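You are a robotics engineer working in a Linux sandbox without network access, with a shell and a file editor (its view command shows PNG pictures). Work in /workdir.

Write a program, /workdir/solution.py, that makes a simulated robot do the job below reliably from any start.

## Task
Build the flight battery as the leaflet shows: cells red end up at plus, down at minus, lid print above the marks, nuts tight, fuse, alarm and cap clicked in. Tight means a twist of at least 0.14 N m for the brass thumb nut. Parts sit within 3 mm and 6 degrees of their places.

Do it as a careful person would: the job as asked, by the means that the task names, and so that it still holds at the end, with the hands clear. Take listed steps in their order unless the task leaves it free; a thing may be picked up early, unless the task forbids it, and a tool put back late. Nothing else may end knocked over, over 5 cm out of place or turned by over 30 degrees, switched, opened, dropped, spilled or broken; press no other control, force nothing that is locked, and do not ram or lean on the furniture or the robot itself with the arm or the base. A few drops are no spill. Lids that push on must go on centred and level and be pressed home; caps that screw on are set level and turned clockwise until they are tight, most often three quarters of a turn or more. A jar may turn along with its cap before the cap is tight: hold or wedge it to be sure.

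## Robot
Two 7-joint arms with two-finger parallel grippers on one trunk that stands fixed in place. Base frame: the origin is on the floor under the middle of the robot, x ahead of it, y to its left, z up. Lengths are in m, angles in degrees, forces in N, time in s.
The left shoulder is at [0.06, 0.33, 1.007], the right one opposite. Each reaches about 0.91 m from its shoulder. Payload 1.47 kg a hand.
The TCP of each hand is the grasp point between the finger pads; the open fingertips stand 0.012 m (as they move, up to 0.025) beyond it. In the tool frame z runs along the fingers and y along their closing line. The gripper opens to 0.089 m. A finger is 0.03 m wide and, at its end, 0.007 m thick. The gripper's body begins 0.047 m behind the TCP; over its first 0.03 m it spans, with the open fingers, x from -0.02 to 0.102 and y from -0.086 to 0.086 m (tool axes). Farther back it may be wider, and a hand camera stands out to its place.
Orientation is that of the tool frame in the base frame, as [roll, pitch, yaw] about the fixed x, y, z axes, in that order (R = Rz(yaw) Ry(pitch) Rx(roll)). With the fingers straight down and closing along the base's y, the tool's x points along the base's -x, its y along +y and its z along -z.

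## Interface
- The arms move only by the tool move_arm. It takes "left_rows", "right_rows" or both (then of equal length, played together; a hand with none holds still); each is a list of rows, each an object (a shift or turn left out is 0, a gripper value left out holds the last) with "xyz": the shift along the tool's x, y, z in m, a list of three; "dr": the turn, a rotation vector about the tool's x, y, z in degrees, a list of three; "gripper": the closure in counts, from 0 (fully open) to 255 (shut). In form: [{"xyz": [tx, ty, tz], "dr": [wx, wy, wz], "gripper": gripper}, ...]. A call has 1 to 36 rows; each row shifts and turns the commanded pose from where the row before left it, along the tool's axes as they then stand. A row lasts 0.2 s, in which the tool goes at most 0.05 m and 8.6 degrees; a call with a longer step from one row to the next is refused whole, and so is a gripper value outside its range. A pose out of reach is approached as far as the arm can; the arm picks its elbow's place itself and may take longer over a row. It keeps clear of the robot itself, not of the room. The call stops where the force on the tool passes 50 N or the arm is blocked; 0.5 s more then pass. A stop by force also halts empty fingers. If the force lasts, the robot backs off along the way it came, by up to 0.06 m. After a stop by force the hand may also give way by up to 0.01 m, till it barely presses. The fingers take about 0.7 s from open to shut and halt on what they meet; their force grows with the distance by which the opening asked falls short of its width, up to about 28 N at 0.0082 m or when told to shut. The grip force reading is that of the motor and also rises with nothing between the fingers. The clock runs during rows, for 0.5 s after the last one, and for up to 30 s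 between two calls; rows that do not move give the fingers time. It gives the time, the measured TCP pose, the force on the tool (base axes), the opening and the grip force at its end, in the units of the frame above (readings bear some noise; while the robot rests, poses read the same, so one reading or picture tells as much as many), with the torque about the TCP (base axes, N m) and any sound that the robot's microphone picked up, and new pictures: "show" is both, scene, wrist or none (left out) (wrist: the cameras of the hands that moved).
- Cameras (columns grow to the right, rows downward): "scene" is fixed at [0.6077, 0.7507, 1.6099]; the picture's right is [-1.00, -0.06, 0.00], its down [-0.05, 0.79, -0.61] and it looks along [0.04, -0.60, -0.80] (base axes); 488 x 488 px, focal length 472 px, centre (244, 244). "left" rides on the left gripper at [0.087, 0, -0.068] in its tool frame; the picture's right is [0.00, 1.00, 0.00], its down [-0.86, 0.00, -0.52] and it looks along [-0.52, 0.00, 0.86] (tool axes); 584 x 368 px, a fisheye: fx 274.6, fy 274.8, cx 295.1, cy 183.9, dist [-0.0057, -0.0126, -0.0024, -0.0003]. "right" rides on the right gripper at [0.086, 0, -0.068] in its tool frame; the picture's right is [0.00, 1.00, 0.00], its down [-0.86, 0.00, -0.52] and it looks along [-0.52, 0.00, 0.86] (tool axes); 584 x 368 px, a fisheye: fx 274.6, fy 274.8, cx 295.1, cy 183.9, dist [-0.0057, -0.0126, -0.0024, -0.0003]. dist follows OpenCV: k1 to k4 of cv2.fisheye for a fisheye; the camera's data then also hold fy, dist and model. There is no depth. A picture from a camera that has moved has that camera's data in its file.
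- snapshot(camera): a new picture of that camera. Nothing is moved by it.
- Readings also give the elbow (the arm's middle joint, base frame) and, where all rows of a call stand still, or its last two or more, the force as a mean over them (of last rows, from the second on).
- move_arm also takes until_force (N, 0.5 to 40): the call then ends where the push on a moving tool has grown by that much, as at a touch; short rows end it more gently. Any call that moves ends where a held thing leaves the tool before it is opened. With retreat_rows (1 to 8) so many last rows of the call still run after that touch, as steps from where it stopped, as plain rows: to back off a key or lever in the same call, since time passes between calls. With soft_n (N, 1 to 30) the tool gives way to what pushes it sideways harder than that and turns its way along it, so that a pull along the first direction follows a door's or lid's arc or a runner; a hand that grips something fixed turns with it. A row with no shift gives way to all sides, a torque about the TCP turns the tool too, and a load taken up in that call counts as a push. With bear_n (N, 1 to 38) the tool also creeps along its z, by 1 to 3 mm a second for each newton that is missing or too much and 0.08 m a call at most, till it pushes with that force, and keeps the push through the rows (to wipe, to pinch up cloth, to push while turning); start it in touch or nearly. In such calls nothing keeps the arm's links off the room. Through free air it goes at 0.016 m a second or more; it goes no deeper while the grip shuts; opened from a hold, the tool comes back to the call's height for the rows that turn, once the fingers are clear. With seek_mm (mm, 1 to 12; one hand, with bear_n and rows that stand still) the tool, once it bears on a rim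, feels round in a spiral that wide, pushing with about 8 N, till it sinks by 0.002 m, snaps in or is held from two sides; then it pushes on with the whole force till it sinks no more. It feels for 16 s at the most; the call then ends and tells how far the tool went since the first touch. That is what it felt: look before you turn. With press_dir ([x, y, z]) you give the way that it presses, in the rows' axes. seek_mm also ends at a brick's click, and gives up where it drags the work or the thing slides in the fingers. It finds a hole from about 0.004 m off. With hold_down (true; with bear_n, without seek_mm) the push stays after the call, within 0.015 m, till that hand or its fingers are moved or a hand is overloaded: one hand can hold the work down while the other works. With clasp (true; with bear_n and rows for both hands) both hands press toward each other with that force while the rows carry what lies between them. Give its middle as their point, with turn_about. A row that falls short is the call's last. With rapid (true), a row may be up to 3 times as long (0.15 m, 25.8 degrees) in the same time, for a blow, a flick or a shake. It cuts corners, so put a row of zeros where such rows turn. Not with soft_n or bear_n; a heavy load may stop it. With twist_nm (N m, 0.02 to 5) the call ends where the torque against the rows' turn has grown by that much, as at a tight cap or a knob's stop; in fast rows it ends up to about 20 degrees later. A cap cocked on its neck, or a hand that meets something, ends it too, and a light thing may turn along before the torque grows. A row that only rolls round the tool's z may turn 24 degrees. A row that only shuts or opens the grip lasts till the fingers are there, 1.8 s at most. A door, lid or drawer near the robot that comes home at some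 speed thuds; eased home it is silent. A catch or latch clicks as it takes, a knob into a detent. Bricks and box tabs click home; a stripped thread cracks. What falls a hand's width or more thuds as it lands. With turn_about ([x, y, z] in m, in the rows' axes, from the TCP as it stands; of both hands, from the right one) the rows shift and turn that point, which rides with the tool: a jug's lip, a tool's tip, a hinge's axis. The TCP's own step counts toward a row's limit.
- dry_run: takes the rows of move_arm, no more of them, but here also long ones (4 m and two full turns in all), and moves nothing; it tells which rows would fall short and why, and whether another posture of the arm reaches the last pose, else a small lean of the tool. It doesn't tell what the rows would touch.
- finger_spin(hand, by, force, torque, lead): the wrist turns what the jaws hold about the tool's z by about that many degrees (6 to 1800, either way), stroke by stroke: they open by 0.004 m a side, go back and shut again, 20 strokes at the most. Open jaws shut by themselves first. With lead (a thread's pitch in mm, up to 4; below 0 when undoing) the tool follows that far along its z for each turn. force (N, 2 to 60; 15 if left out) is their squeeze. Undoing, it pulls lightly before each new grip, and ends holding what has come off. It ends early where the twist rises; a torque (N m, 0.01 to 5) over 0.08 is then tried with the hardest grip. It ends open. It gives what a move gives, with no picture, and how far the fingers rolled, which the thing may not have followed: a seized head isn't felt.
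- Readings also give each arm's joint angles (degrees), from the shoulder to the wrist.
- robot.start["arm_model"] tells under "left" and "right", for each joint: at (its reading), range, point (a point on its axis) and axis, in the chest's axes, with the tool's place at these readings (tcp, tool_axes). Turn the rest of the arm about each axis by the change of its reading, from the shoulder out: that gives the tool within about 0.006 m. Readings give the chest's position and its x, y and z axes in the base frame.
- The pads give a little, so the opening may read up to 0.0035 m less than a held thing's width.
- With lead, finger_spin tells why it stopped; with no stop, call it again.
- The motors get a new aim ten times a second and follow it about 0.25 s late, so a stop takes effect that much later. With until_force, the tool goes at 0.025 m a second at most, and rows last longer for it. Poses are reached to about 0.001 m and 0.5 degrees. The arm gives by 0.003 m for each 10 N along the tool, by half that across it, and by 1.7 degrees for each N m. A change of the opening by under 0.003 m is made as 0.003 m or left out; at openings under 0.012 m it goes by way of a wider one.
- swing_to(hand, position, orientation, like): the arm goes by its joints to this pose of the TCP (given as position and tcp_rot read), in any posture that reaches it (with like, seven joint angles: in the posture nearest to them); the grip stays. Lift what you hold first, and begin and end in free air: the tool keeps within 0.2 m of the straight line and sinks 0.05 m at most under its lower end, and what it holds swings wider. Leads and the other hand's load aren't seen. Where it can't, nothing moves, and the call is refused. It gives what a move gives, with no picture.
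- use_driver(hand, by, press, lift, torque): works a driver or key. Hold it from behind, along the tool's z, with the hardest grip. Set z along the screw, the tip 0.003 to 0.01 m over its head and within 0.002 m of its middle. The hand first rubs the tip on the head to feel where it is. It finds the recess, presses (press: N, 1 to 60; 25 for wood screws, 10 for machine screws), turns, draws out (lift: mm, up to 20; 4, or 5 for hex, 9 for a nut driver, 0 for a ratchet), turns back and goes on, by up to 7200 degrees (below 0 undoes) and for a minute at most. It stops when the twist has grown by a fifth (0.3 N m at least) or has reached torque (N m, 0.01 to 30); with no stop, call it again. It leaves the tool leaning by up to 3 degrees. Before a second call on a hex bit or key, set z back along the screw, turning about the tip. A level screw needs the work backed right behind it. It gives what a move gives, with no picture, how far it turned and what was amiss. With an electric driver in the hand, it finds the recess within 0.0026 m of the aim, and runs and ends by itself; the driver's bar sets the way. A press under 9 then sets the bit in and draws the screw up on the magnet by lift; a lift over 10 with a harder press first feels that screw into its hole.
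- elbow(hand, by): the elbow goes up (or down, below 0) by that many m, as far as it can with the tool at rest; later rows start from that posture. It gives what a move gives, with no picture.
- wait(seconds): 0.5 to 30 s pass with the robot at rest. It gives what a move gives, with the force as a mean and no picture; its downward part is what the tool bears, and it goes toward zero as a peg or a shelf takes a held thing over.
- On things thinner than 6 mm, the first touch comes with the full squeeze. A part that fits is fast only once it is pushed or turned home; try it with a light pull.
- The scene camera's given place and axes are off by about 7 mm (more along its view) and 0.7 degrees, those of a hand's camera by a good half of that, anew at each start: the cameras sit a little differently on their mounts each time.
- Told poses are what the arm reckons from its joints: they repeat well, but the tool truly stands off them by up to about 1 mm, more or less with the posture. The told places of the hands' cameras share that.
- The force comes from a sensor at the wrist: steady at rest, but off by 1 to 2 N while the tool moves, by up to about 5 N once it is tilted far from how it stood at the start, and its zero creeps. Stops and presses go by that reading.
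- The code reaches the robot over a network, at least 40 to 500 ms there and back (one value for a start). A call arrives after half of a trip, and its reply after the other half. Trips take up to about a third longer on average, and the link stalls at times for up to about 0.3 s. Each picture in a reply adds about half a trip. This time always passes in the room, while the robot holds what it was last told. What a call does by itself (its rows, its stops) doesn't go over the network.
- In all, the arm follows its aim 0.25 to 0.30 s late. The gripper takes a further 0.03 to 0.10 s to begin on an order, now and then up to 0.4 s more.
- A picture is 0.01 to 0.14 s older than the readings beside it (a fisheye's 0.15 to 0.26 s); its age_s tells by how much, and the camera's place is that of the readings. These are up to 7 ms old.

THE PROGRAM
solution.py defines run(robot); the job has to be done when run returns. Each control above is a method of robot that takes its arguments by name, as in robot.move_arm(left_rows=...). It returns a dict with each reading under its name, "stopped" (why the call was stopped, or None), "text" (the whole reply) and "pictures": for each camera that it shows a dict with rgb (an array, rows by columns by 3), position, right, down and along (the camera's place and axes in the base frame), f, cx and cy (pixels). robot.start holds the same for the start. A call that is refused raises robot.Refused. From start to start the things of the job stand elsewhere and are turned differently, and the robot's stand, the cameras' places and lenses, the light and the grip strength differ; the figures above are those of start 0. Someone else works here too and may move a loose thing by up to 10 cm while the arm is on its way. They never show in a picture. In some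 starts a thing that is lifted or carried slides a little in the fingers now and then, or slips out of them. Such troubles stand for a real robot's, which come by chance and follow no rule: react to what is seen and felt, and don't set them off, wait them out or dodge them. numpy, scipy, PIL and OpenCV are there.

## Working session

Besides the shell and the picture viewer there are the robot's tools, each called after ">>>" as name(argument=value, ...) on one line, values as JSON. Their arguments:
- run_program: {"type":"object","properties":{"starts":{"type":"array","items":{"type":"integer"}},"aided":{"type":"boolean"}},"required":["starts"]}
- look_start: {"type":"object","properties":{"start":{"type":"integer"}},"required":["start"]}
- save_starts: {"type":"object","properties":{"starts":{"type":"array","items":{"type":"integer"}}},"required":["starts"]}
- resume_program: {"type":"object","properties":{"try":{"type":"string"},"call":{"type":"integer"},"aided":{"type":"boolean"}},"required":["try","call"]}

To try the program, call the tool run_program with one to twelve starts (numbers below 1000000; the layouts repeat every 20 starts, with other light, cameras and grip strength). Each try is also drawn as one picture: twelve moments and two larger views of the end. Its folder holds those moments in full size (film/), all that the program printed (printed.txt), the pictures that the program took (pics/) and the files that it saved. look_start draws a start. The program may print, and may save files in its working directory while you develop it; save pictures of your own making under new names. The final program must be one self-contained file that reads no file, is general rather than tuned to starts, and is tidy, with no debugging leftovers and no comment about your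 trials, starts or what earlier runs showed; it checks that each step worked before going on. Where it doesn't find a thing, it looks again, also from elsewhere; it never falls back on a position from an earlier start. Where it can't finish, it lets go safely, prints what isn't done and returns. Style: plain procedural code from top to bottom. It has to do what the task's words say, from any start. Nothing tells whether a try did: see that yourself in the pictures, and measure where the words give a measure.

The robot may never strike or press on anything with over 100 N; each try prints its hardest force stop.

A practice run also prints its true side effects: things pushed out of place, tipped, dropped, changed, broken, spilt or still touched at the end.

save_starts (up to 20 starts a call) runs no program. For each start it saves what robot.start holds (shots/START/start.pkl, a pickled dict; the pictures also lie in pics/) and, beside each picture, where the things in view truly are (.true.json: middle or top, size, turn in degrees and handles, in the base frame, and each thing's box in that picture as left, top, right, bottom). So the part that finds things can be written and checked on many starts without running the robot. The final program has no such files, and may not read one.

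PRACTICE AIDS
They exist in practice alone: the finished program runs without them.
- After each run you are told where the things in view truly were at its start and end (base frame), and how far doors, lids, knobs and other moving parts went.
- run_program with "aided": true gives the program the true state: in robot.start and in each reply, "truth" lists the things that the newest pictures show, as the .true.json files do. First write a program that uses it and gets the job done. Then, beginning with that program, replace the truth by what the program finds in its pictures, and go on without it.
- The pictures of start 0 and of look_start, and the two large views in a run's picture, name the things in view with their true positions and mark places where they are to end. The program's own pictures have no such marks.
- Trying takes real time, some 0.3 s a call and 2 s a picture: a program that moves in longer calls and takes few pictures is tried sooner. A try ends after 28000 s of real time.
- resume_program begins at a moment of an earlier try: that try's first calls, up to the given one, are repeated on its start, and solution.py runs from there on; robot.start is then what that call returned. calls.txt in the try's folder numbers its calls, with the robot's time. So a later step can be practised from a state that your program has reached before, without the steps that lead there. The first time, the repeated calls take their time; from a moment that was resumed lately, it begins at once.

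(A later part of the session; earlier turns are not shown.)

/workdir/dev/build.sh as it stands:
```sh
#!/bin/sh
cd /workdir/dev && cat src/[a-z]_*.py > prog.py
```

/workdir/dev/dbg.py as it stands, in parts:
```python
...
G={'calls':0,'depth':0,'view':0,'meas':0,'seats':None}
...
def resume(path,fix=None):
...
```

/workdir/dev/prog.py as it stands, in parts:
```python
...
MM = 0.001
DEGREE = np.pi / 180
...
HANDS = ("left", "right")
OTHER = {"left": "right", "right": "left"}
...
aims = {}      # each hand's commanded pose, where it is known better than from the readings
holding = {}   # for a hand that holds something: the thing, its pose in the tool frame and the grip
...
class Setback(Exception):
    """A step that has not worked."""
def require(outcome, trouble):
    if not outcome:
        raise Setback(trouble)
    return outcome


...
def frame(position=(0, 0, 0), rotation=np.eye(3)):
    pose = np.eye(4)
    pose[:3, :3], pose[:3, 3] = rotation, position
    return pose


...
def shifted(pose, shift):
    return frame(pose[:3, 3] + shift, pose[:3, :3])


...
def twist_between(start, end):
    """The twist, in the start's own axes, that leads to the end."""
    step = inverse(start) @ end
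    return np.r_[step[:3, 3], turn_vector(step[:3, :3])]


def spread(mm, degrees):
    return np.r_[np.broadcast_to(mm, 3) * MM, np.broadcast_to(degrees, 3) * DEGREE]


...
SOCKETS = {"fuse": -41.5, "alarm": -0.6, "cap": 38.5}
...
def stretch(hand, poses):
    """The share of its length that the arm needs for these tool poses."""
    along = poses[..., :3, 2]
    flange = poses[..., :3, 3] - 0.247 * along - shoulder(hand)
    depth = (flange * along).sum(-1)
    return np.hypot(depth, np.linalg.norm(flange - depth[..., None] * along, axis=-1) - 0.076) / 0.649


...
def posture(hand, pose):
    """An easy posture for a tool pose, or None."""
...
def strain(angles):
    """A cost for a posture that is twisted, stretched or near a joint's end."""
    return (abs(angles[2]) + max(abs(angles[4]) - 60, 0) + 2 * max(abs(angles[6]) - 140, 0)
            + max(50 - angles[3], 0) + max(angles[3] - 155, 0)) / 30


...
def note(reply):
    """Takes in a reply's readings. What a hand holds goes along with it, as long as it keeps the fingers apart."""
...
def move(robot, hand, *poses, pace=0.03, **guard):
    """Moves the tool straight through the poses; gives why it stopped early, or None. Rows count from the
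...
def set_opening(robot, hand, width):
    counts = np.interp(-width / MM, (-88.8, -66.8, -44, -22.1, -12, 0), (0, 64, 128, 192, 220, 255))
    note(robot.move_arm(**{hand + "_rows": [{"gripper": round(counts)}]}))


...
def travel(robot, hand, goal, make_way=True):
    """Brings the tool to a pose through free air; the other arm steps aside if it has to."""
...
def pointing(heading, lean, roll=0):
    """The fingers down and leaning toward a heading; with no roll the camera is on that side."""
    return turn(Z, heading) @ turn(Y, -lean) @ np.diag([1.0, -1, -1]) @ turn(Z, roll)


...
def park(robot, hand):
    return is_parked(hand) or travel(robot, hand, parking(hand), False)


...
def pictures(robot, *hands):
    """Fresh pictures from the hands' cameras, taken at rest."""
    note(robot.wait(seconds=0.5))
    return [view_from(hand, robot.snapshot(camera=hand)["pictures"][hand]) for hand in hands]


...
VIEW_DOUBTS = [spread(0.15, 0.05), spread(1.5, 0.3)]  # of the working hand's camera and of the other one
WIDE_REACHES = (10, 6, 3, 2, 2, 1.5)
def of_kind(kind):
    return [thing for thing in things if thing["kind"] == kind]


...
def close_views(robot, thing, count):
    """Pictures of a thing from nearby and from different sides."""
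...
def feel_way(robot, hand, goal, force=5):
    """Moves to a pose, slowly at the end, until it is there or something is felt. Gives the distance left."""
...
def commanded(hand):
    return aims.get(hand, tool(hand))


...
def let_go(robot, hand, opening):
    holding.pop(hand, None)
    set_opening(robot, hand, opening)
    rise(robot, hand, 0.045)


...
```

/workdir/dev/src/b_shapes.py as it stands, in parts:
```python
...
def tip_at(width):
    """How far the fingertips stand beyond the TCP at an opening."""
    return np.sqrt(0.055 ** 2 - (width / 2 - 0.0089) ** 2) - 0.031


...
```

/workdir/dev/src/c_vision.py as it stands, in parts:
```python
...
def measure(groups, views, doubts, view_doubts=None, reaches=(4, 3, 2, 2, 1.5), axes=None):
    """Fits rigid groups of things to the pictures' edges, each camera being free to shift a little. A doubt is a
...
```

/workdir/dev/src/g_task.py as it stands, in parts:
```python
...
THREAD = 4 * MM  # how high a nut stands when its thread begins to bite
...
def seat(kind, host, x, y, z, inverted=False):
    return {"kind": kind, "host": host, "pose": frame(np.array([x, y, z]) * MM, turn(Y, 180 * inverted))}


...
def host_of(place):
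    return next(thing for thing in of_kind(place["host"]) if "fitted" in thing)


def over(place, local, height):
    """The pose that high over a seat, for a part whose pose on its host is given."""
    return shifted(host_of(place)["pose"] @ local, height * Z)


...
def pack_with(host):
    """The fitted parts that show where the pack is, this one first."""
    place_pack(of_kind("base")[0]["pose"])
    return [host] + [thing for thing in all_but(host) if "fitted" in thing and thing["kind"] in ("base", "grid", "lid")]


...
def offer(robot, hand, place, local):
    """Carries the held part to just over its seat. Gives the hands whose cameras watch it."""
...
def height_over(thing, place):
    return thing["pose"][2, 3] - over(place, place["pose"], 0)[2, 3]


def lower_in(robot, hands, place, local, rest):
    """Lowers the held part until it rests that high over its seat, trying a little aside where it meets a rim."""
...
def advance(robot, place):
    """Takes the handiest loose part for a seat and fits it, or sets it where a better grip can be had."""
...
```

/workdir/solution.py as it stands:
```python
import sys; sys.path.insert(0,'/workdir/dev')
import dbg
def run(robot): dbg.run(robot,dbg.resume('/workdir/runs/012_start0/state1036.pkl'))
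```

```bash
cd /workdir/dev; cat src/g_task.py; cat dbg.py res.sh full.sh brief.sh trace.txt
```

```text
# ---------------------------------------------------------------- the base

def read_marks(base, views):
    """Which wells are marked plus, from -x on, once the base's pose has the marks toward -y. None if unseen."""
    patch = np.moveaxis(np.mgrid[-7:7.1:1, -21:-20, 3:15.1:1], 0, -1).reshape(-1, 3) * MM
    for view, angle in product(views, (0, 180)):
        pose = base["pose"] @ frame(rotation=turn(Z, angle))
        points = carry(pose, patch + np.outer(WELLS, X)[:, None] * MM)
        eye, pixels = view["camera"][:3, 3], pixels_of(view, points)
        if (unit(eye - pose[:3, 3]) @ pose[:3, 1] < -0.35 and in_picture(view, pixels).all()
                and not blocked(eye, points.reshape(-1, 3), all_but(base) + view["hands"]).any()):
            red, green, _ = np.moveaxis(np.log(sample(view["rgb"], pixels) + 8.0), 2, 0)
            mark = green < np.median(green) - 0.2
            if (mark.mean(1) > 0.04).all():
                base["pose"] = pose
                return list(((red - green - np.median(red - green)) * mark).sum(1) / mark.sum(1) > 0.1)
    return None


def find_marks(robot, base):
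    """Looks at the base's long sides in turn until its marks are read."""
    spot = carry(base["pose"], 0.01 * Z)
    for side, hand in product(sorted((base["pose"][:3, 1], -base["pose"][:3, 1]), key=lambda side: side[0]) * 2, HANDS):
        marks = spot + 0.023 * side + np.outer(WELLS, base["pose"][:3, 0]) * MM
        park(robot, OTHER[hand])
        if take_viewpoint(robot, hand, viewpoints(hand, spot, 0.18, lambda sights: -8 * sights @ unit(side + 0.7 * Z),
                                                  marks, things)):
            views = pictures(robot, hand)
            measure([[base]], views, [spread((3, 3, 0.5), (0.2, 0.2, 2))])
            if plus := read_marks(base, views):
                return plus
    return None


def site_for(base):
    """The best pose for the base, crosswise in front of the robot where both hands reach all of it,
    and the small parts that lie in the way there."""
    small = [thing for thing in things if is_small(thing)]
    places = resting_places(base, [turn(Z, yaw) for yaw in range(50, 131, 10)],
                            list(product(np.arange(0.56, 0.65, 0.015), np.arange(-0.09, 0.091, 0.015))),
                            0.008, all_but(base, *small))
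    best, site = np.inf, (None, [])
    for pose, room in places:
        cost = np.linalg.norm(pose[:2, 3] - (0.585, 0)) + 0.08 * abs(pose[0, 0]) - min(room, 0.04)
        if cost < best:
            rooms = [gap(base["shape"], pose, cloud_of([thing]), 0.05) for thing in small]
            cost += sum(0.06 if room < 0.028 else 0.05 - room for room in rooms)
            if cost < best:
                best, site = cost, (pose, [thing for thing, room in zip(small, rooms) if room < 0.028])
    return site


def bring_base_near(robot):
    base, = require(of_kind("base"), "the base is not to be seen")
    pose, in_the_way = site_for(base)
    for thing in in_the_way:
        transfer(robot, thing, inspect(robot, thing), *staging_choices(thing, Z, pose[:3, 3]))
    transfer(robot, base, inspect(robot, base), np.array([pose, pose @ frame(rotation=turn(Z, 180))]), np.zeros(2))
    inspect(robot, base)


# ---------------------------------------------------------------- fitting

# How high over its seat a part is set right on its way in, in mm; the last is just over the rim that takes it.
STATIONS = {"cell": (76, 17), "grid": (55,), "link": (10,), "panel": (54,), "lid": (30,), "nut": (18,),
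            "fuse": (13,), "alarm": (11,), "cap": (12,)}
THREAD = 4 * MM  # how high a nut stands when its thread begins to bite
PACK_DOUBT = spread((2, 2, 0.7), (0.1, 0.1, 1))


def seat(kind, host, x, y, z, inverted=False):
    return {"kind": kind, "host": host, "pose": frame(np.array([x, y, z]) * MM, turn(Y, 180 * inverted))}


def seats_of(plus):
    """The parts' places in the leaflet's order, each on the part that takes it."""
    return [*[seat("cell", "base", x, 0, 6 if up else 76, not up) for x, up in zip(WELLS, plus)],
            seat("grid", "base", 0, 0, 71), *[seat("link", "grid", x, 0, 5) for x in WINDOWS],
            *[seat("panel", "base", 0, y, 7) for y in (-16.2, 16.2)], seat("lid", "base", 0, 0, 96),
            *[seat("nut", "lid", x, 0, 12) for x in (-STUD, STUD)],
            *[seat(plug, "lid", x, 0, 20) for plug, x in SOCKETS.items()]]


def host_of(place):
    return next(thing for thing in of_kind(place["host"]) if "fitted" in thing)


def over(place, local, height):
    """The pose that high over a seat, for a part whose pose on its host is given."""
    return shifted(host_of(place)["pose"] @ local, height * Z)


def place_pack(pose):
    """Puts the base level on the table at a pose, and all fitted parts on their seats."""
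    base, = of_kind("base")
    base["pose"] = frame((*pose[:2, 3], TABLE), turn_onto(pose[:3, 2], Z) @ pose[:3, :3])
    for kind in ("grid", "lid", None):
        for thing in things:
            if thing.get("fitted") and kind in (thing["kind"], None):
                thing["pose"] = host_of(thing["fitted"])["pose"] @ thing["fitted"]["pose"]


def pack_with(host):
    """The fitted parts that show where the pack is, this one first."""
    place_pack(of_kind("base")[0]["pose"])
    return [host] + [thing for thing in all_but(host) if "fitted" in thing and thing["kind"] in ("base", "grid", "lid")]


def side_step(place):
    """Where a long part is held while it is set right, so that it does not hide the pack from its hand's camera."""
    across = host_of(place)["pose"][:3, 1]
    if place["kind"] == "panel":
        return across * place["pose"][1, 3]
    return across * np.sign(across[0]) * 0.04 * (place["kind"] in ("grid", "lid"))


def watch(robot, hand, place, local):
    """Brings the other hand's camera to where it sees the held part and its seat from the side."""
    thing, other = holding[hand]["thing"], OTHER[hand]
    height = STATIONS[thing["kind"]][-1] * MM
    lowest = carry(over(place, local, height), thing["shape"]["skin"])
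    marks = lowest[lowest[:, 2] < lowest[:, 2].min() + 0.012]
    marks = marks[::max(len(marks) // 30, 1)]
    spot, stand = marks.mean(0) + 0.01 * Z, tool_for(hand, over(place, local, height))
    working = [{**hand_thing(hand), "pose": shifted(stand, shift)} for shift in (side_step(place), 0 * Z, -height * Z)]
    own = unit(((stand @ CAMERA)[:3, 3] - spot) * (1, 1, 0))

    def wish(sights):
        return 3 * np.abs(sights[:, 2] - 0.5) + 5 * (unit(sights * (1, 1, 0)) @ own) ** 2

    return take_viewpoint(robot, other, viewpoints(other, spot, 0.15 + 0.3 * thing["shape"]["radius"], wish, marks,
                                                   all_but(thing) + working[:1], working))


def follow_studs(views):
    """Moves the pack by what the tips of its studs show, in pictures that have just been measured."""
    before = of_kind("base")[0]["pose"]
    studs, views = new_thing("studs", before), [{**view, "camera": view["refined"]} for view in views]
    (good, count), = measure([[studs]], views, [spread((0.7, 0.7, 0.1), 0.03)], [spread(0.02, 0.01)] * len(views), (3, 2, 2))
    for thing in things:
        if "fitted" in thing and good > 0.4 * count:
            thing["pose"] = studs["pose"] @ inverse(before) @ thing["pose"]


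def misfit(thing, goal):
    """How far aside of a goal the worst corner of a thing is."""
    corners = thing["shape"]["corners"]
    return np.linalg.norm((carry(thing["pose"], corners) - carry(goal, corners))[:, :2], axis=1).max()


def align(robot, hands, place, local, height):
    """Measures the held part against the pack, and moves it until it stands right at that height."""
    hand, kind = hands[0], place["kind"]
    thing, grip = holding[hand]["thing"], holding[hand]["grip"]
    for again in range(4):
        goal = shifted(over(place, local, height), side_step(place))
        if again and misfit(thing, goal) < 1.5 * MM:
            break
        require(not move(robot, hand, tool_for(hand, goal), pace=8 * MM), "the hand met something")
        views = pictures(robot, *hands)
        shares = measure_held(hand, views, [pack_with(host_of(place))], [PACK_DOUBT])
        require(shares[0] > 0.45, f"the {kind} is not to be seen in the fingers")
        require(shares[1] > 0.4, "the pack is not where it was")
        if kind in ("grid", "lid", "nut"):
            follow_studs(views)
        require(hand_room(grip["width"] + 2 * MM, tool_for(hand, over(place, local, 0)), cloud_of(all_but(thing))) > -MM,
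                f"the {kind} has slid too far in the fingers")


def offer(robot, hand, place, local):
    """Carries the held part to just over its seat. Gives the hands whose cameras watch it."""
    heights = np.array(STATIONS[place["kind"]]) * MM
    stand = tool_for(hand, shifted(over(place, local, heights[0]), side_step(place)))
    require(any(travel(robot, hand, shifted(stand, extra * Z)) for extra in (0.015, 0.035)),
            "there is no clear way to the pack")
    hands = (hand, OTHER[hand]) if watch(robot, hand, place, local) else (hand,)
    align(robot, hands, place, local, heights[0] + 0.012)
    if len(heights) > 1:
        move(robot, hand, tool_for(hand, over(place, local, heights[0])), pace=5 * MM)
        require(not move(robot, hand, tool_for(hand, over(place, local, heights[1])), pace=4 * MM, until_force=5),
                f"the {place['kind']} met something on its way in")
    return hands


def height_over(thing, place):
    return thing["pose"][2, 3] - over(place, place["pose"], 0)[2, 3]


def lower_in(robot, hands, place, local, rest):
    """Lowers the held part until it rests that high over its seat, trying a little aside where it meets a rim."""
    hand, height = hands[0], STATIONS[place["kind"]][-1] * MM
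    for attempt in range(12):
        if attempt % 2 == 0:
            align(robot, hands, place, local, height)
        aside = turn(Z, 137 * attempt) @ X * 0.45 * MM * np.sqrt(max(attempt - 1, 0) / 2)
        stand = shifted(tool_for(hand, over(place, local, height)), aside)
        move(robot, hand, stand, pace=8 * MM)
        move(robot, hand, shifted(stand, (rest - height - 3 * MM) * Z), pace=max(MM, height / 33), until_force=4)
        if height_over(holding[hand]["thing"], place) < rest + 2.5 * MM:
            return
        move(robot, hand, stand, pace=4 * MM)
    raise Setback(f"the {place['kind']} does not go in")


def check_seat(robot, hands, thing, place, rest=0.0):
    """Looks whether a part that has been let go rests that high over its seat."""
    views, pack = pictures(robot, *hands), pack_with(host_of(place))
    thing["pose"] = over(place, place["pose"], rest)
    fits = measure([[thing], pack], views, [spread(1.5, 2), PACK_DOUBT], VIEW_DOUBTS[:len(views)], WIDE_REACHES)
    middle = frame(thing["shape"]["middle"])
    error = twist_between(over(place, place["pose"], rest) @ middle, thing["pose"] @ middle)
    require(fits[0, 0] > 0.4 * fits[0, 1] and np.linalg.norm(error[:3]) < 3 * MM and np.linalg.norm(error[3:]) < 6 * DEGREE,
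            f"the {place['kind']} does not sit in its place")


def tighten(robot, hand, nut):
    """Spins a nut that stands on its stud down until it is tight."""
    park(robot, OTHER[hand])
    upright = turn_onto(tool(hand)[:3, 2], -Z) @ tool(hand)[:3, :3]
    stand = frame(nut["pose"][:3, 3] + (tip_at(0.02) + 5 * MM) * Z, upright)
    move(robot, hand, shifted(stand, 0.02 * Z), pace=0.01)
    require(feel_way(robot, hand, stand) < 2 * MM, "the fingers do not get round the nut")
    aims.pop(hand, None)
    for _ in range(4):
        reply = note(robot.finger_spin(hand=hand, by=1080, force=15, torque=0.2, lead=0.8))
        if reply["stopped"]:
            break
    raise SystemExit


def press_home(robot, hands, place, local):
    raise SystemExit


def insert(robot, plan, place, local):
    """Fits the held part and looks whether it sits."""
    hand, kind = plan["hand"], place["kind"]
    thing, hands, rest = holding[hand]["thing"], offer(robot, hand, place, local), THREAD * (kind == "nut")
    if kind in SOCKETS:
        press_home(robot, hands, place, local)
    else:
        lower_in(robot, hands, place, local, rest)
    let_go(robot, hand, plan["release"])
    check_seat(robot, hands, thing, place, rest)
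    if kind == "nut":
        tighten(robot, hand, thing)
    thing["fitted"] = place


def advance(robot, place):
    """Takes the handiest loose part for a seat and fits it, or sets it where a better grip can be had."""
    kind, up = place["kind"], place["pose"][2, :3]
    loose = require([thing for thing in of_kind(kind) if "fitted" not in thing], f"no loose {kind} is to be seen")
    thing = min(loose, key=lambda thing: angle_between(thing["pose"][2, :3], up) / 100 + middle_of(thing)[0])
    views, host = inspect(robot, thing), host_of(place)["pose"]
    goals = host @ place["pose"] @ symmetries(kind)
    if plan := plan_transfer(thing, goals, np.zeros(len(goals)), True):
        pick(robot, thing, plan, views)
        insert(robot, plan, place, inverse(host) @ plan["goal"])
    else:
        transfer(robot, thing, views, *staging_choices(thing, up))


def recover(robot, place):
    """After a setback: frees the hands and finds again what is no longer where it was."""
    for hand in HANDS:
        if hand in holding:
            put_away(robot, hand, place["pose"][2, :3])
    for hand in HANDS:
        park(robot, hand)
    if any(thing.get("dropped") for thing in things) or any(len(of_kind(kind)) < STOCK[kind] for kind in STOCK):
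        take_stock(robot)


def fit_part(robot, place):
    trouble = None
    for _ in range(8):
        try:
            if trouble:
                recover(robot, place)
                trouble = None
            advance(robot, place)
        except Setback as setback:
            trouble = setback
        if any(thing.get("fitted") is place for thing in things):
            return True
    return False


def prepare(robot):
    for hand in HANDS:
        park(robot, hand)
    for hand in HANDS:
        calibrate_camera(robot, hand)
    take_stock(robot)
    bring_base_near(robot)
    base = of_kind("base")[0]
    base["fitted"] = None
    return seats_of(find_marks(robot, base))


def build(robot, seats):
    for place in seats:
        if not any(thing.get("fitted") is place for thing in things) and not fit_part(robot, place):
            print("Not done:", place["kind"])
            break


def run(robot):
    note(robot.start)
    build(robot, prepare(robot))
# development wrapper: tracing, saved pictures with the model's state, checkpoints for resume_program
import os; os.environ['OMP_NUM_THREADS']=os.environ['OPENBLAS_NUM_THREADS']='1'
import sys,pickle,time,shutil,traceback,json,resource
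import numpy as np, cv2
cv2.setNumThreads(1)
import prog as P
np.set_printoptions(precision=2,suppress=True,linewidth=200)
G={'calls':0,'depth':0,'view':0,'meas':0,'seats':None}
def log(*a):
    G['f'].write('%4d %4.0f '%(G['calls'],P.readings.get('time',0))+' '*G['depth']+' '.join(str(x) for x in a)+'\n'); G['f'].flush()
def fmt(x):
    if isinstance(x,dict):
        if 'shape' in x and 'pose' in x:
            R=x['pose'][:3,:3]; return '%s%s up%s yaw%.1f'%(x['kind'],np.round(P.middle_of(x)*1000,1),np.round(R[2],2),np.degrees(np.arctan2(R[1,0],R[0,0])))+(' m%.2f f%.2f'%(x['match'],x['fit']) if 'match' in x else '')
        if 'grip' in x: g=x['grip']; return 'plan(%s c%.1f %s place lean %d open %d/%d)'%(x['hand'],x['cost'],'XYZ'[g['axis'].argmax()],P.angle_between(-(x['goal']@g['pose'])[:3,2],P.Z),x['opening']*1000,x['release']*1000)
        if 'host' in x: return 'seat(%s %s)'%(x['kind'],np.round(x['pose'][:3,3]*1000))
        return '{}'
    if isinstance(x,np.ndarray):
        if x.shape==(4,4): return 'P%s z%s x%s'%(np.round(x[:3,3]*1000,1),np.round(x[:3,2],2),np.round(x[:3,0],2))
        return str(x.tolist() if x.size<7 and x.dtype==int else np.round(x,4).tolist()) if x.size<7 else 'arr'
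    if isinstance(x,(list,tuple)): return '['+','.join(fmt(y) for y in x[:7])+']'
    if isinstance(x,(float,np.floating)): return '%.4f'%x
    if isinstance(x,(str,bool,int,np.bool_)) or x is None: return str(x)
    return ''
class Robot:
    def __init__(s,r): s.r=r; s.Refused=r.Refused; s.start=r.start
    def __getattr__(s,n):
        def call(**kw):
            G['calls']+=1
            try: r=getattr(s.r,n)(**kw)
            except s.r.Refused as e:
                G['calls']-=G.get('refused_uncounted',1); log('REFUSED',n,str(e)[:300]); raise
            if n!='snapshot':
                h=kw.get('hand') or ('left' if 'left_rows' in kw else 'right')
                extra=[l for l in r['text'].split('\n') if l and not l.startswith(('left_','right_','chest','time')) and 'joints allow' not in l]
                if r['stopped'] or extra or 'until_force' in kw or 'bear_n' in kw or n=='finger_spin' or 'gripper' in (kw.get(h+'_rows') or [{}])[0]:
                    log('.',n,h,np.round(np.array(r[h+'_position'])*1000,1),'F',r[h+'_contact_force'],'T',r[h+'_wrist_torque'],'w%.1f'%(r[h+'_gripper_width']*1000),(r['stopped'] or '').replace('the force on the tool changed by as much as was asked; the commanded pose now lies on the row\'s line, as far along as the tool got','TOUCH'),' | '.join(extra).replace(r['stopped'] or '@','')[:500])
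            return r
        return call
def strip(t): return {k:v for k,v in t.items() if k!='shape'}
def trace(name,enter=True):
    f=getattr(P,name)
    def g(*a,**k):
        s='%s(%s)'%(name,' '.join(x for x in (fmt(x) for x in a) if x and x not in('{}',) and not x.startswith('[{}')))
        if name in CHECK: checkpoint(name,a)
        if enter: log('>',s)
        G['depth']+=1; t0=time.process_time()
        try: r=f(*a,**k)
        except P.Setback as e:
            if not hasattr(e,'seen'): e.seen=1; log('SETBACK',name,e)
            raise
        finally: G['depth']-=1
        log('<',name if enter else s,'=',fmt(r),'%.0fs'%(time.process_time()-t0) if time.process_time()-t0>2 else '')
        return r
    setattr(P,name,g)
CHECK=('fit_part','recover','insert','bring_base_near','find_marks','tighten','press_home','check_pack')
def checkpoint(name,a):
    shapes=[t.pop('shape') for t in P.things]
    try: pickle.dump({'things':P.things,'holding':P.holding,'mounts':P.mounts,'whites':P.whites,'readings':P.readings,'aims':P.aims,'seats':G['seats'],'name':name,'args':a[1:]},open('state%04d.pkl'%G['calls'],'wb'))
    finally:
        for t,s in zip(P.things,shapes): t['shape']=s
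def restore(path):
    s=pickle.load(open(path,'rb'))
    P.things[:]=s['things']
    for t in P.things: t['shape']=P.shape_of(t['kind'])
    for k in('holding','mounts','whites','readings','aims'): getattr(P,k).clear(); getattr(P,k).update(s.get(k,{}))
    G['seats']=s['seats']; return s
def patch():
    pictures,measure,build=P.pictures,P.measure,P.build
    def pics(robot,*hands):
        views=pictures(robot,*hands)
        for v in views:
            G['view']+=1; v['id']=G['view']
            pickle.dump({**{k:x for k,x in v.items() if k not in('rgb','hands')},'png':cv2.imencode('.png',v['rgb'])[1],'hands':[(h['pose'],P.readings[n+'_gripper_width']) for h,n in zip(v['hands'],(v['hand'],P.OTHER[v['hand']]))],'things':[(t['kind'],t['pose']) for t in P.things]},open('view%03d.pkl'%v['id'],'wb'))
        log('views',[(v['id'],v['hand'][0]) for v in views]); return views
    def meas(groups,views,*a,**k):
        caller=sys._getframe(1).f_code.co_name
        if caller=='sharpened': return measure(groups,views,*a,**k)
        targets=[g[0] for g in groups]
        before=[t['pose'] for t in targets]; r=measure(groups,views,*a,**k); G['meas']+=1
        pickle.dump({'views':[v['id'] for v in views],'targets':[(t['kind'],b,t['pose']) for t,b in zip(targets,before)],'things':[(t['kind'],t['pose']) for t in P.all_but(*targets)],'args':a,'riders':[[t['kind'] for t in g[1:]] for g in groups]},open('meas%03d.pkl'%G['meas'],'wb'))
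        log('measure#%d'%G['meas'],caller,'; '.join('%s %d/%d d%s r%s'%(t['kind'],*f,(P.middle_of(t)-P.carry(b,t['shape']['middle']))*1000,np.degrees(P.turn_vector(t['pose'][:3,:3]@b[:3,:3].T)).round(1)) for t,b,f in zip(targets,before,r)))
        return r
    def bld(robot,seats): G['seats']=seats; return build(robot,seats)
    P.pictures,P.measure,P.build=pics,meas,bld
    for n in open('/workdir/dev/trace.txt').read().split():
        if hasattr(P,n.lstrip('-')): trace(n.lstrip('-'),not n.startswith('-'))
    travel=P.travel
    def trav(robot,hand,goal,*a):
        r=travel(robot,hand,goal,*a)
        if not r: log('travel FAILED',hand,fmt(goal))
        return r
    P.travel=trav
def run(robot,hook=None):
    G['f']=open('log.txt','w'); shutil.copy('/workdir/dev/prog.py','prog_used.py'); patch(); r=Robot(robot); t0=time.time()
    try:
        if hook: hook(r)
        else: P.run(r)
    except SystemExit: log('exit')
    except Exception: log(traceback.format_exc()); print(traceback.format_exc()[-600:])
    log('END real %.0f cpu %.0f mem %d'%(time.time()-t0,time.process_time(),resource.getrusage(resource.RUSAGE_SELF).ru_maxrss/1000))
def resume(path,fix=None):
    def hook(r):
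        s=restore(path); G['calls']=int(path[-8:-4]); P.note({k:v for k,v in r.start.items() if k!='arm_model'})
        if fix and fix(r,s): return
        if s['name'] in('bring_base_near','find_marks'):
            if s['name']=='bring_base_near': P.bring_base_near(r)
            b=P.of_kind('base')[0]; b['fitted']=None; G['seats']=P.seats_of(P.find_marks(r,b))
        elif s['name']=='insert':
            try: P.insert(r,*s['args'])
            except P.Setback: P.recover(r,s['args'][1])
        elif s['name']=='recover': P.recover(r,*s['args'])
        P.build(r,G['seats'])
    return hook
#!/bin/bash
# res.sh run_dir call : make solution.py resume there
cat > /workdir/solution.py <<EOT
import sys; sys.path.insert(0,'/workdir/dev')
import dbg
def run(robot): dbg.run(robot,dbg.resume('/workdir/runs/$1/state$(printf %04d $2).pkl'))
EOT
#!/bin/bash
cd /workdir/dev; ./build.sh
cat > /workdir/solution.py <<EOT
import sys; sys.path.insert(0,'/workdir/dev')
import dbg
def run(robot): dbg.run(robot)
EOT
#!/bin/bash
# brief.sh log from to width
sed -n "${2:-1},${3:-9999}p" $1 | grep -v "views \[\|< align = True\|> align\|> watch\|watch = True\|let_go\|> inspect\|< inspect = \[\|> pick\|< pick = True\|w88\|> insert\|feel_way\|> set_down\|> advance\|< advance\|lower_in\|< align\|< insert\|< fit_part\|< pick\|< set_down\|check_seat(\|< check_seat\|> offer\|< offer = \[" | sed -E 's/height_over\(.*\) = /height /; s/is_seated\(.*\) = /seated /; s/measure_held //; s/misfit\(.*\) = /misfit /; s/ m-?[01]\.[0-9]+ f[01]\.[0-9]+//g; s/ +/ /g; s/ T \[[^]]*\]//; s/measure_fit //; s/move_arm //; s/ arr arr (True|False)//; s/\[ /[/g; s/ \]/]/g; s/, /,/g' | cut -c1-${4:-190}
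calibrate_camera take_stock -search inspect pick set_down insert fit_part advance recover put_away bring_base_near find_marks -plan_transfer -site_for watch align offer lower_in -misfit -height_over -follow_slide check_seat let_go tighten press_home check_pack find_pack
```

```bash
cd /workdir/runs/016_start0; ls; ls film pics | head -60; tail -30 log.txt | cut -c1-420; cat printed.txt | tail
```

```text
calls.txt
film
film.png
log.txt
meas001.pkl
meas002.pkl
meas003.pkl
meas004.pkl
meas005.pkl
meas006.pkl
meas007.pkl
meas008.pkl
meas009.pkl
meas010.pkl
meas011.pkl
meas012.pkl
meas013.pkl
meas014.pkl
meas015.pkl
meas016.pkl
meas017.pkl
pics
printed.txt
prog_used.py
solution.py
state1036.pkl
state1060.pkl
state1085.pkl
state1108.pkl
view001.pkl
view002.pkl
view003.pkl
view004.pkl
view005.pkl
view006.pkl
view007.pkl
view008.pkl
view009.pkl
view010.pkl
view011.pkl
view012.pkl
view013.pkl
view014.pkl
view015.pkl
view016.pkl
view017.pkl
view018.pkl
view019.pkl
view020.pkl
film:
00_1510s.png
01_1510s.png
02_1594s.png
03_1594s.png
04_1594s.png
05_1696s.png
06_1696s.png
07_1789s.png
08_1789s.png
09_1789s.png
10_1789s.png
11_1789s.png

pics:
1113_right.json
1113_right.png
1114_left.json
1114_left.png
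1117_right.json
1117_right.png
1118_left.json
1118_left.png
1121_right.json
1121_right.png
1122_left.json
1122_left.png
1128_right.json
1128_right.png
1129_left.json
1129_left.png
1136_right.json
1136_right.png
1140_right.json
1140_right.png
1143_right.json
1143_right.png
1147_right.json
1147_right.png
1163_right.json
1163_right.png
1164_left.json
1164_left.png
1167_right.json
1167_right.png
1168_left.json
1168_left.png
1171_right.json
1171_right.png
1172_left.json
1172_left.png
1178_right.json
1178_right.png
1179_left.json
1179_left.png
1097 1611      measure#13 measure_held nut 190/241 d[ 0.5   0.01 -0.28] r[0.  0.2 0. ]; lid 686/796 d[ 0.62  0.15 -0.74] r[-0.  0.  0.]
1097 1611      measure#14 follow_studs studs 105/132 d[-0.59 -0.18 -0.03] r[-0. -0.  0.]
1097 1611      < misfit(nut[605.9  87.6 883.8] up[-0.01  0.    1.  ] yaw-14.6 m0.80 f0.77 P[606.   87.6 877.2] z[0. 0. 1.] x[ 0.97 -0.25  0.  ]) = 0.0001 
1097 1611     < align = None 
1097 1611    < offer = [right,left] 7s
1097 1611    > lower_in([right,left] seat(nut [-89.   0.  12.]) P[-89.   0.  12.] z[-0.  0.  1.] x[0.26 0.97 0.  ] 0.0040)
1097 1611     > align([right,left] seat(nut [-89.   0.  12.]) P[-89.   0.  12.] z[-0.  0.  1.] x[0.26 0.97 0.  ] 0.0180)
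1101 1615      views [(17, 'r'), (18, 'l')]
1101 1615      measure#15 measure_held nut 190/238 d[0.43 0.01 0.15] r[-0.1 -0.2  0. ]; lid 657/779 d[ 0.65  0.13 -0.41] r[-0.  0. -0.]
1101 1615      measure#16 follow_studs studs 82/117 d[-0.34 -0.04 -0.02] r[-0. -0.  0.]
1101 1615      < misfit(nut[606.4  87.6 872.5] up[-0.  0.  1.] yaw-14.6 m0.80 f0.77 P[606.3  87.6 865.5] z[0. 0. 1.] x[ 0.97 -0.25  0.  ]) = 0.0001 
1101 1615     < align = None 
1103 1616     . move_arm right [603.1  87.6 880.5] F [-0.4, -0.8, 0.5] T [0.14, -0.09, 0.02] w19.9 stopped in row 16 (right hand): TOUCH 
1103 1620     < height_over(nut[607.   87.3 859.1] up[ 0.01 -0.    1.  ] yaw-14.5 m0.80 f0.77 seat(nut [-89.   0.  12.])) = 0.0040 
1103 1620    < lower_in = None 
1103 1620    > let_go(right 0.0360)
1104 1620     . move_arm right [603.1  87.6 880.5] F [-0.7, -0.7, 0.1] T [0.12, -0.1, 0.02] w36.0  
1105 1623    < let_go = None 
1105 1623    > check_seat([right,left] nut[607.   87.3 859.1] up[ 0.01 -0.    1.  ] yaw-14.5 m0.80 f0.77 seat(nut [-89.   0.  12.]) 0.0040)
1108 1624     views [(19, 'r'), (20, 'l')]
1108 1624     measure#17 check_seat nut 222/277 d[-0.3   0.24 -0.53] r[1.5 0.3 0. ]; lid 693/788 d[-0.46  0.37 -0.72] r[-0.  -0.1  0.2]
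1108 1624    < check_seat = None 
1108 1624    > tighten(right nut[606.   87.8 859. ] up[-0.03 -0.01  1.  ] yaw-89.6 m0.80 f0.77)
1112 1632     . move_arm right [605.7  88.4 886.5] F [-0.7, -0.8, 0.1] T [0.13, -0.1, 0.01] w36.0  
1113 1634     . move_arm right [605.6  88.3 880.1] F [-0.7, -0.7, 0.0] T [0.12, -0.1, 0.01] w36.0  
1114 1636     . finger_spin right [605.   87.1 878.6] F [-0.9, -0.9, -0.1] T [0.15, -0.12, 0.01] w30.4  fingers rolled: 1080.0 | strokes: 7
1115 1696     . finger_spin right [606.2  86.5 875.7] F [-0.9, -0.8, 0.0] T [0.14, -0.12, 0.01] w29.5  fingers rolled: 1010.0 | strokes: 7
1116 1756     . finger_spin right [605.8  86.7 875.1] F [-0.9, -1.0, 0.0] T [0.17, -0.12, 0.01] w29.5 the twist at the wrist rose to the torque asked for fingers rolled: 212.0 | strokes: 4 | stopped: 
1116 1789 exit
1116 1789 END real 211 cpu 15 mem 150
```

View /workdir/runs/016_start0/film.png

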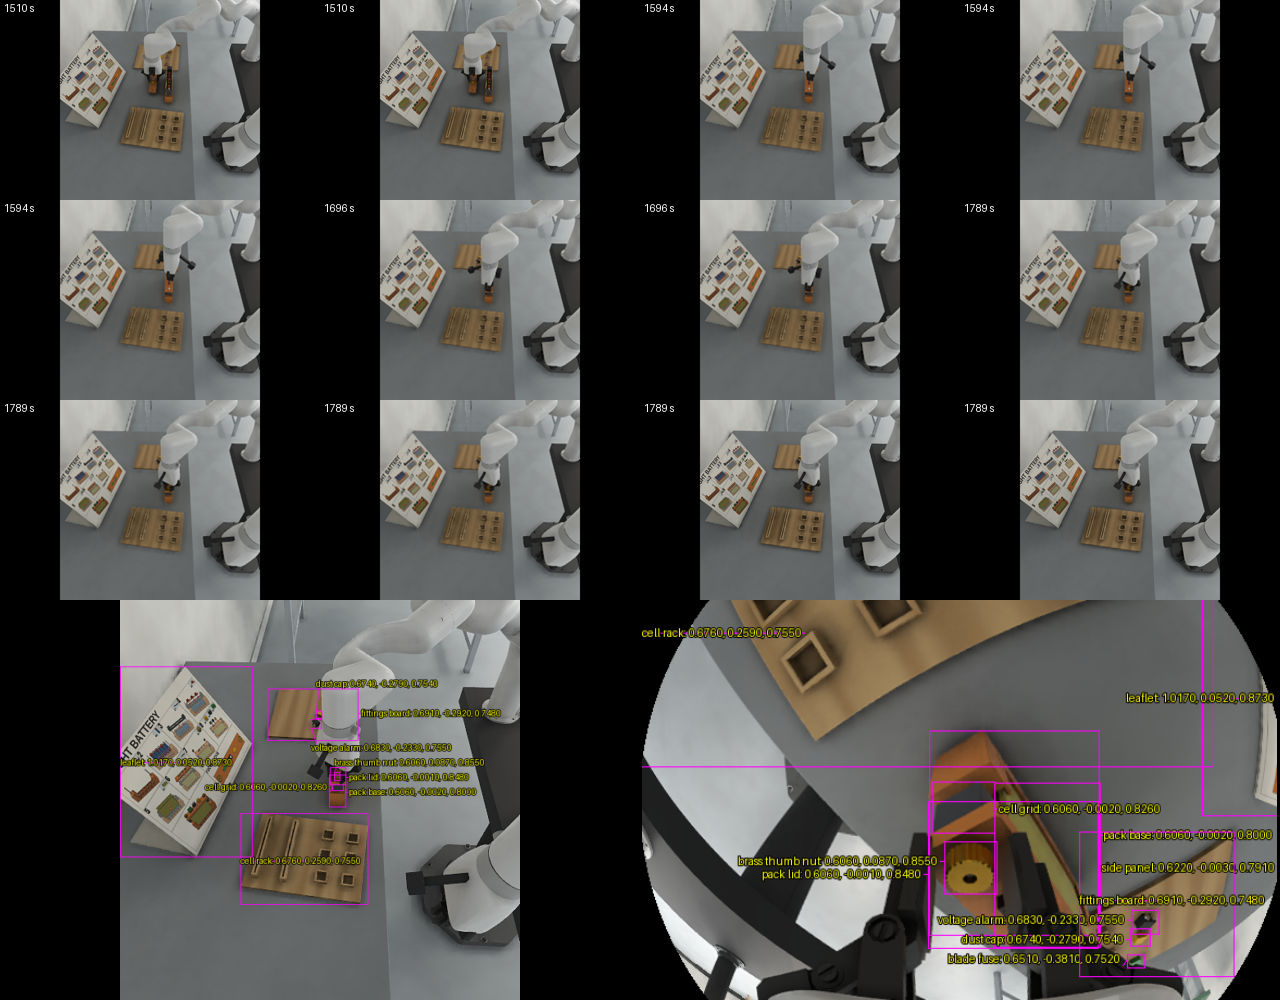

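```bash
cd /workdir/dev; python3 - <<'EOF'
s=open('src/g_task.py').read()
a=s.index('def check_seat('); b=s.index('def advance(')
s=s[:a]+'''def seat_error(thing, place, views, doubts, rest=0.0):
    """Measures a part that should rest that high over its seat. Gives the twist by which it is off."""
    pack, middle = pack_with(host_of(place)), frame(thing["shape"]["middle"])
    thing["pose"] = over(place, place["pose"], rest)
    (good, count), _ = measure([[thing], pack], views, [spread(1.5, 2), PACK_DOUBT], doubts, WIDE_REACHES)
    require(good > 0.4 * count, f"the {place['kind']} is not to be seen in its place")
    return twist_between(over(place, place["pose"], rest) @ middle, thing["pose"] @ middle)


def check_seat(thing, place, views, doubts, rest=0.0):
    error = seat_error(thing, place, views, doubts, rest)
    require(np.linalg.norm(error[:3]) < 2.5 * MM and np.linalg.norm(error[3:]) < 6 * DEGREE,
            f"the {place['kind']} does not sit in its place")


def look_at_seat(robot, thing, place, rest=0.0):
    """Checks from two sides that a part rests that high over its seat."""
    thing["pose"] = over(place, place["pose"], rest)
    check_seat(thing, place, close_views(robot, thing, 2), [spread(1, 0.3)] * 2, rest)


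def stand_over(robot, spot, heading, opening):
    """Brings the handier arm upright over a spot, the fingers closing crosswise to a heading. Gives that hand."""
    poses = [frame(spot + 0.04 * Z, pointing(heading + angle, 0)) for angle in (0, 180)]
    options = [(strain(angles) + 3 * stretch(hand, pose), hand, pose) for hand, pose in product(HANDS, poses)
               if (angles := posture(hand, pose)) is not None]
    for _, hand, pose in sorted(options, key=lambda option: option[0]):
        park(robot, OTHER[hand])
        set_opening(robot, hand, opening)
        if travel(robot, hand, pose):
            return hand
    raise Setback("there is no clear way to the pack")


def spin(robot, nut, place, degrees):
    """Spins a nut on its stud by so much at the most. Gives whether it came tight."""
    rest, along = height_over(nut, place), host_of(place)["pose"][:3, 0]
    hand = stand_over(robot, nut["pose"][:3, 3] + (tip_at(0.02) + 5 * MM) * Z, np.degrees(np.arctan2(*along[1::-1])), 0.04)
    check_seat(nut, place, pictures(robot, hand), VIEW_DOUBTS[:1], rest)
    spot = np.r_[nut["pose"][:2, 3], over(place, place["pose"], rest)[2, 3] + tip_at(0.02) + 5 * MM]
    stand, tight = frame(spot, commanded(hand)[:3, :3]), False
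    move(robot, hand, shifted(stand, 0.02 * Z), pace=0.01)
    reached = feel_way(robot, hand, stand) < 2 * MM
    aims.pop(hand, None)
    while reached and degrees > 100 and not tight:
        reply = note(robot.finger_spin(hand=hand, by=min(degrees, 1080), force=15, torque=TIGHT, lead=PITCH / MM))
        degrees -= min(degrees, 1080)
        tight = "rose to the torque" in (reply["stopped"] or "")
    let_go(robot, hand, 0.04)
    require(reached, "the fingers do not get round the nut")
    return tight


def run_down(robot, nut, place):
    """Spins a nut nearly down to the lid. One tight nut alone would lever the lid's other end up."""
    for _ in range(3):
        rest = height_over(nut, place)
        if rest < 1.8 * MM:
            return
        spin(robot, nut, place, 360 * (rest - 0.8 * MM) / PITCH)
        look_at_seat(robot, nut, place, 1.5 * MM)
    raise Setback("the nut does not take the thread")


def tighten_nuts(robot):
    first, second = of_kind("nut")
    for nut in (second, first, second):
        require(spin(robot, nut, nut["fitted"], 2160), "a nut does not come tight")
        nut["pose"] = over(nut["fitted"], nut["fitted"]["pose"], 0)
    for nut in (first, second):
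        look_at_seat(robot, nut, nut["fitted"])


def press_home(robot, hands, place, local):
    raise SystemExit


def insert(robot, plan, place, local):
    """Fits the held part and looks whether it sits."""
    hand, kind = plan["hand"], place["kind"]
    thing, hands, rest = holding[hand]["thing"], offer(robot, hand, place, local), THREAD * (kind == "nut")
    if kind in SOCKETS:
        press_home(robot, hands, place, local)
    else:
        lower_in(robot, hands, place, local, rest)
    let_go(robot, hand, plan["release"])
    check_seat(thing, place, pictures(robot, *hands), VIEW_DOUBTS[:len(hands)], rest)
    if kind == "nut":
        run_down(robot, thing, place)
    thing["fitted"] = place


'''+s[b:]
s=s.replace('''PACK_DOUBT =''','''PITCH = 0.8 * MM
TIGHT = 0.2  # N m
PACK_DOUBT =''',1)
s=s.replace('''            print("Not done:", place["kind"])
            break
''','''            print("Not done:", place["kind"])
            break
        if place is [place for place in seats if place["kind"] == "nut"][-1]:
            tighten_nuts(robot)
''')
open('src/g_task.py','w').write(s)
EOF
sed -i 's/ tighten / tighten_nuts run_down spin -seat_error look_at_seat /' trace.txt; sed -i "s/'tighten',/'tighten_nuts','run_down',/" dbg.py; ./build.sh
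cat > /workdir/solution.py <<'EOF'
import sys; sys.path.insert(0,'/workdir/dev')
import dbg, prog as P
def fix(r,s):
    nut=[t for t in P.things if t['kind']=='nut' and t['pose'][2,3]>0.84][0]
    place=[p for p in dbg.G['seats'] if p['kind']=='nut'][0]
    P.run_down(r,nut,place); nut['fitted']=place
def run(robot): dbg.run(robot,dbg.resume('/workdir/runs/016_start0/state1108.pkl',fix))
EOF
```

```text
(no output)
```

>>> resume_program(try="016_start0", call=1108)

```text
start 0: the program ran to its end; ended at 2268 s after 220 calls; force stops 0; side effects: pack fuse is still touched; picture: runs/017_start0/film.png
truly, at the start (base frame, m): pack base middle [0.683, 0.018, 0.8], turned -68.0 degrees; blue cell middle [0.625, 0.528, 0.775], turned 42.0 degrees; blue cell middle [0.558, 0.271, 0.783], turned -96.0 degrees; blue cell middle [0.623, 0.264, 0.783], turned -96.0 degrees; blue cell middle [0.629, 0.324, 0.783], turned -96.0 degrees; blue cell middle [0.552, 0.211, 0.783], turned -96.0 degrees; blue cell middle [0.617, 0.205, 0.783], turned -96.0 degrees; side panel middle [0.713, 0.255, 0.793], turned -96.0 degrees; side panel middle [0.783, 0.249, 0.793], turned -96.0 degrees; cell grid middle [0.74, -0.294, 0.76], turned -92.0 degrees; copper link middle [0.699, -0.125, 0.748], turned -2.0 degrees; copper link middle [0.52, 0.017, 0.748], turned 70.0 degrees; copper link middle [0.495, -0.24, 0.748], turned 99.0 degrees; pack lid middle [0.854, -0.308, 0.756], turned 111.0 degrees; brass thumb nut middle [0.605, -0.338, 0.755], turned -132.0 degrees; brass thumb nut middle [0.546, -0.423, 0.75], turned -2.0 degrees
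truly, at the end (base frame, m): pack base middle [0.608, -0.005, 0.8], turned -90.0 degrees; side panel middle [0.624, -0.006, 0.791], turned -90.0 degrees; side panel middle [0.592, -0.006, 0.791], turned -90.0 degrees; cell grid middle [0.608, -0.005, 0.823], turned 90.0 degrees; pack lid middle [0.608, -0.005, 0.846], turned -89.0 degrees; brass thumb nut middle [0.607, 0.084, 0.855], turned 79.0 degrees; brass thumb nut middle [0.608, -0.094, 0.855], turned -71.0 degrees; blade fuse middle [0.608, 0.038, 0.888], turned 90.0 degrees; voltage alarm middle [0.683, -0.233, 0.755], turned 130.0 degrees; dust cap middle [0.674, -0.278, 0.754], turned -117.0 degrees; cell rack middle [0.676, 0.259, 0.755], turned -96.0 degrees; leaflet middle [1.017, 0.052, 0.873], turned -100.0 degrees; fittings board middle [0.691, -0.291, 0.748], turned -92.0 degrees
```

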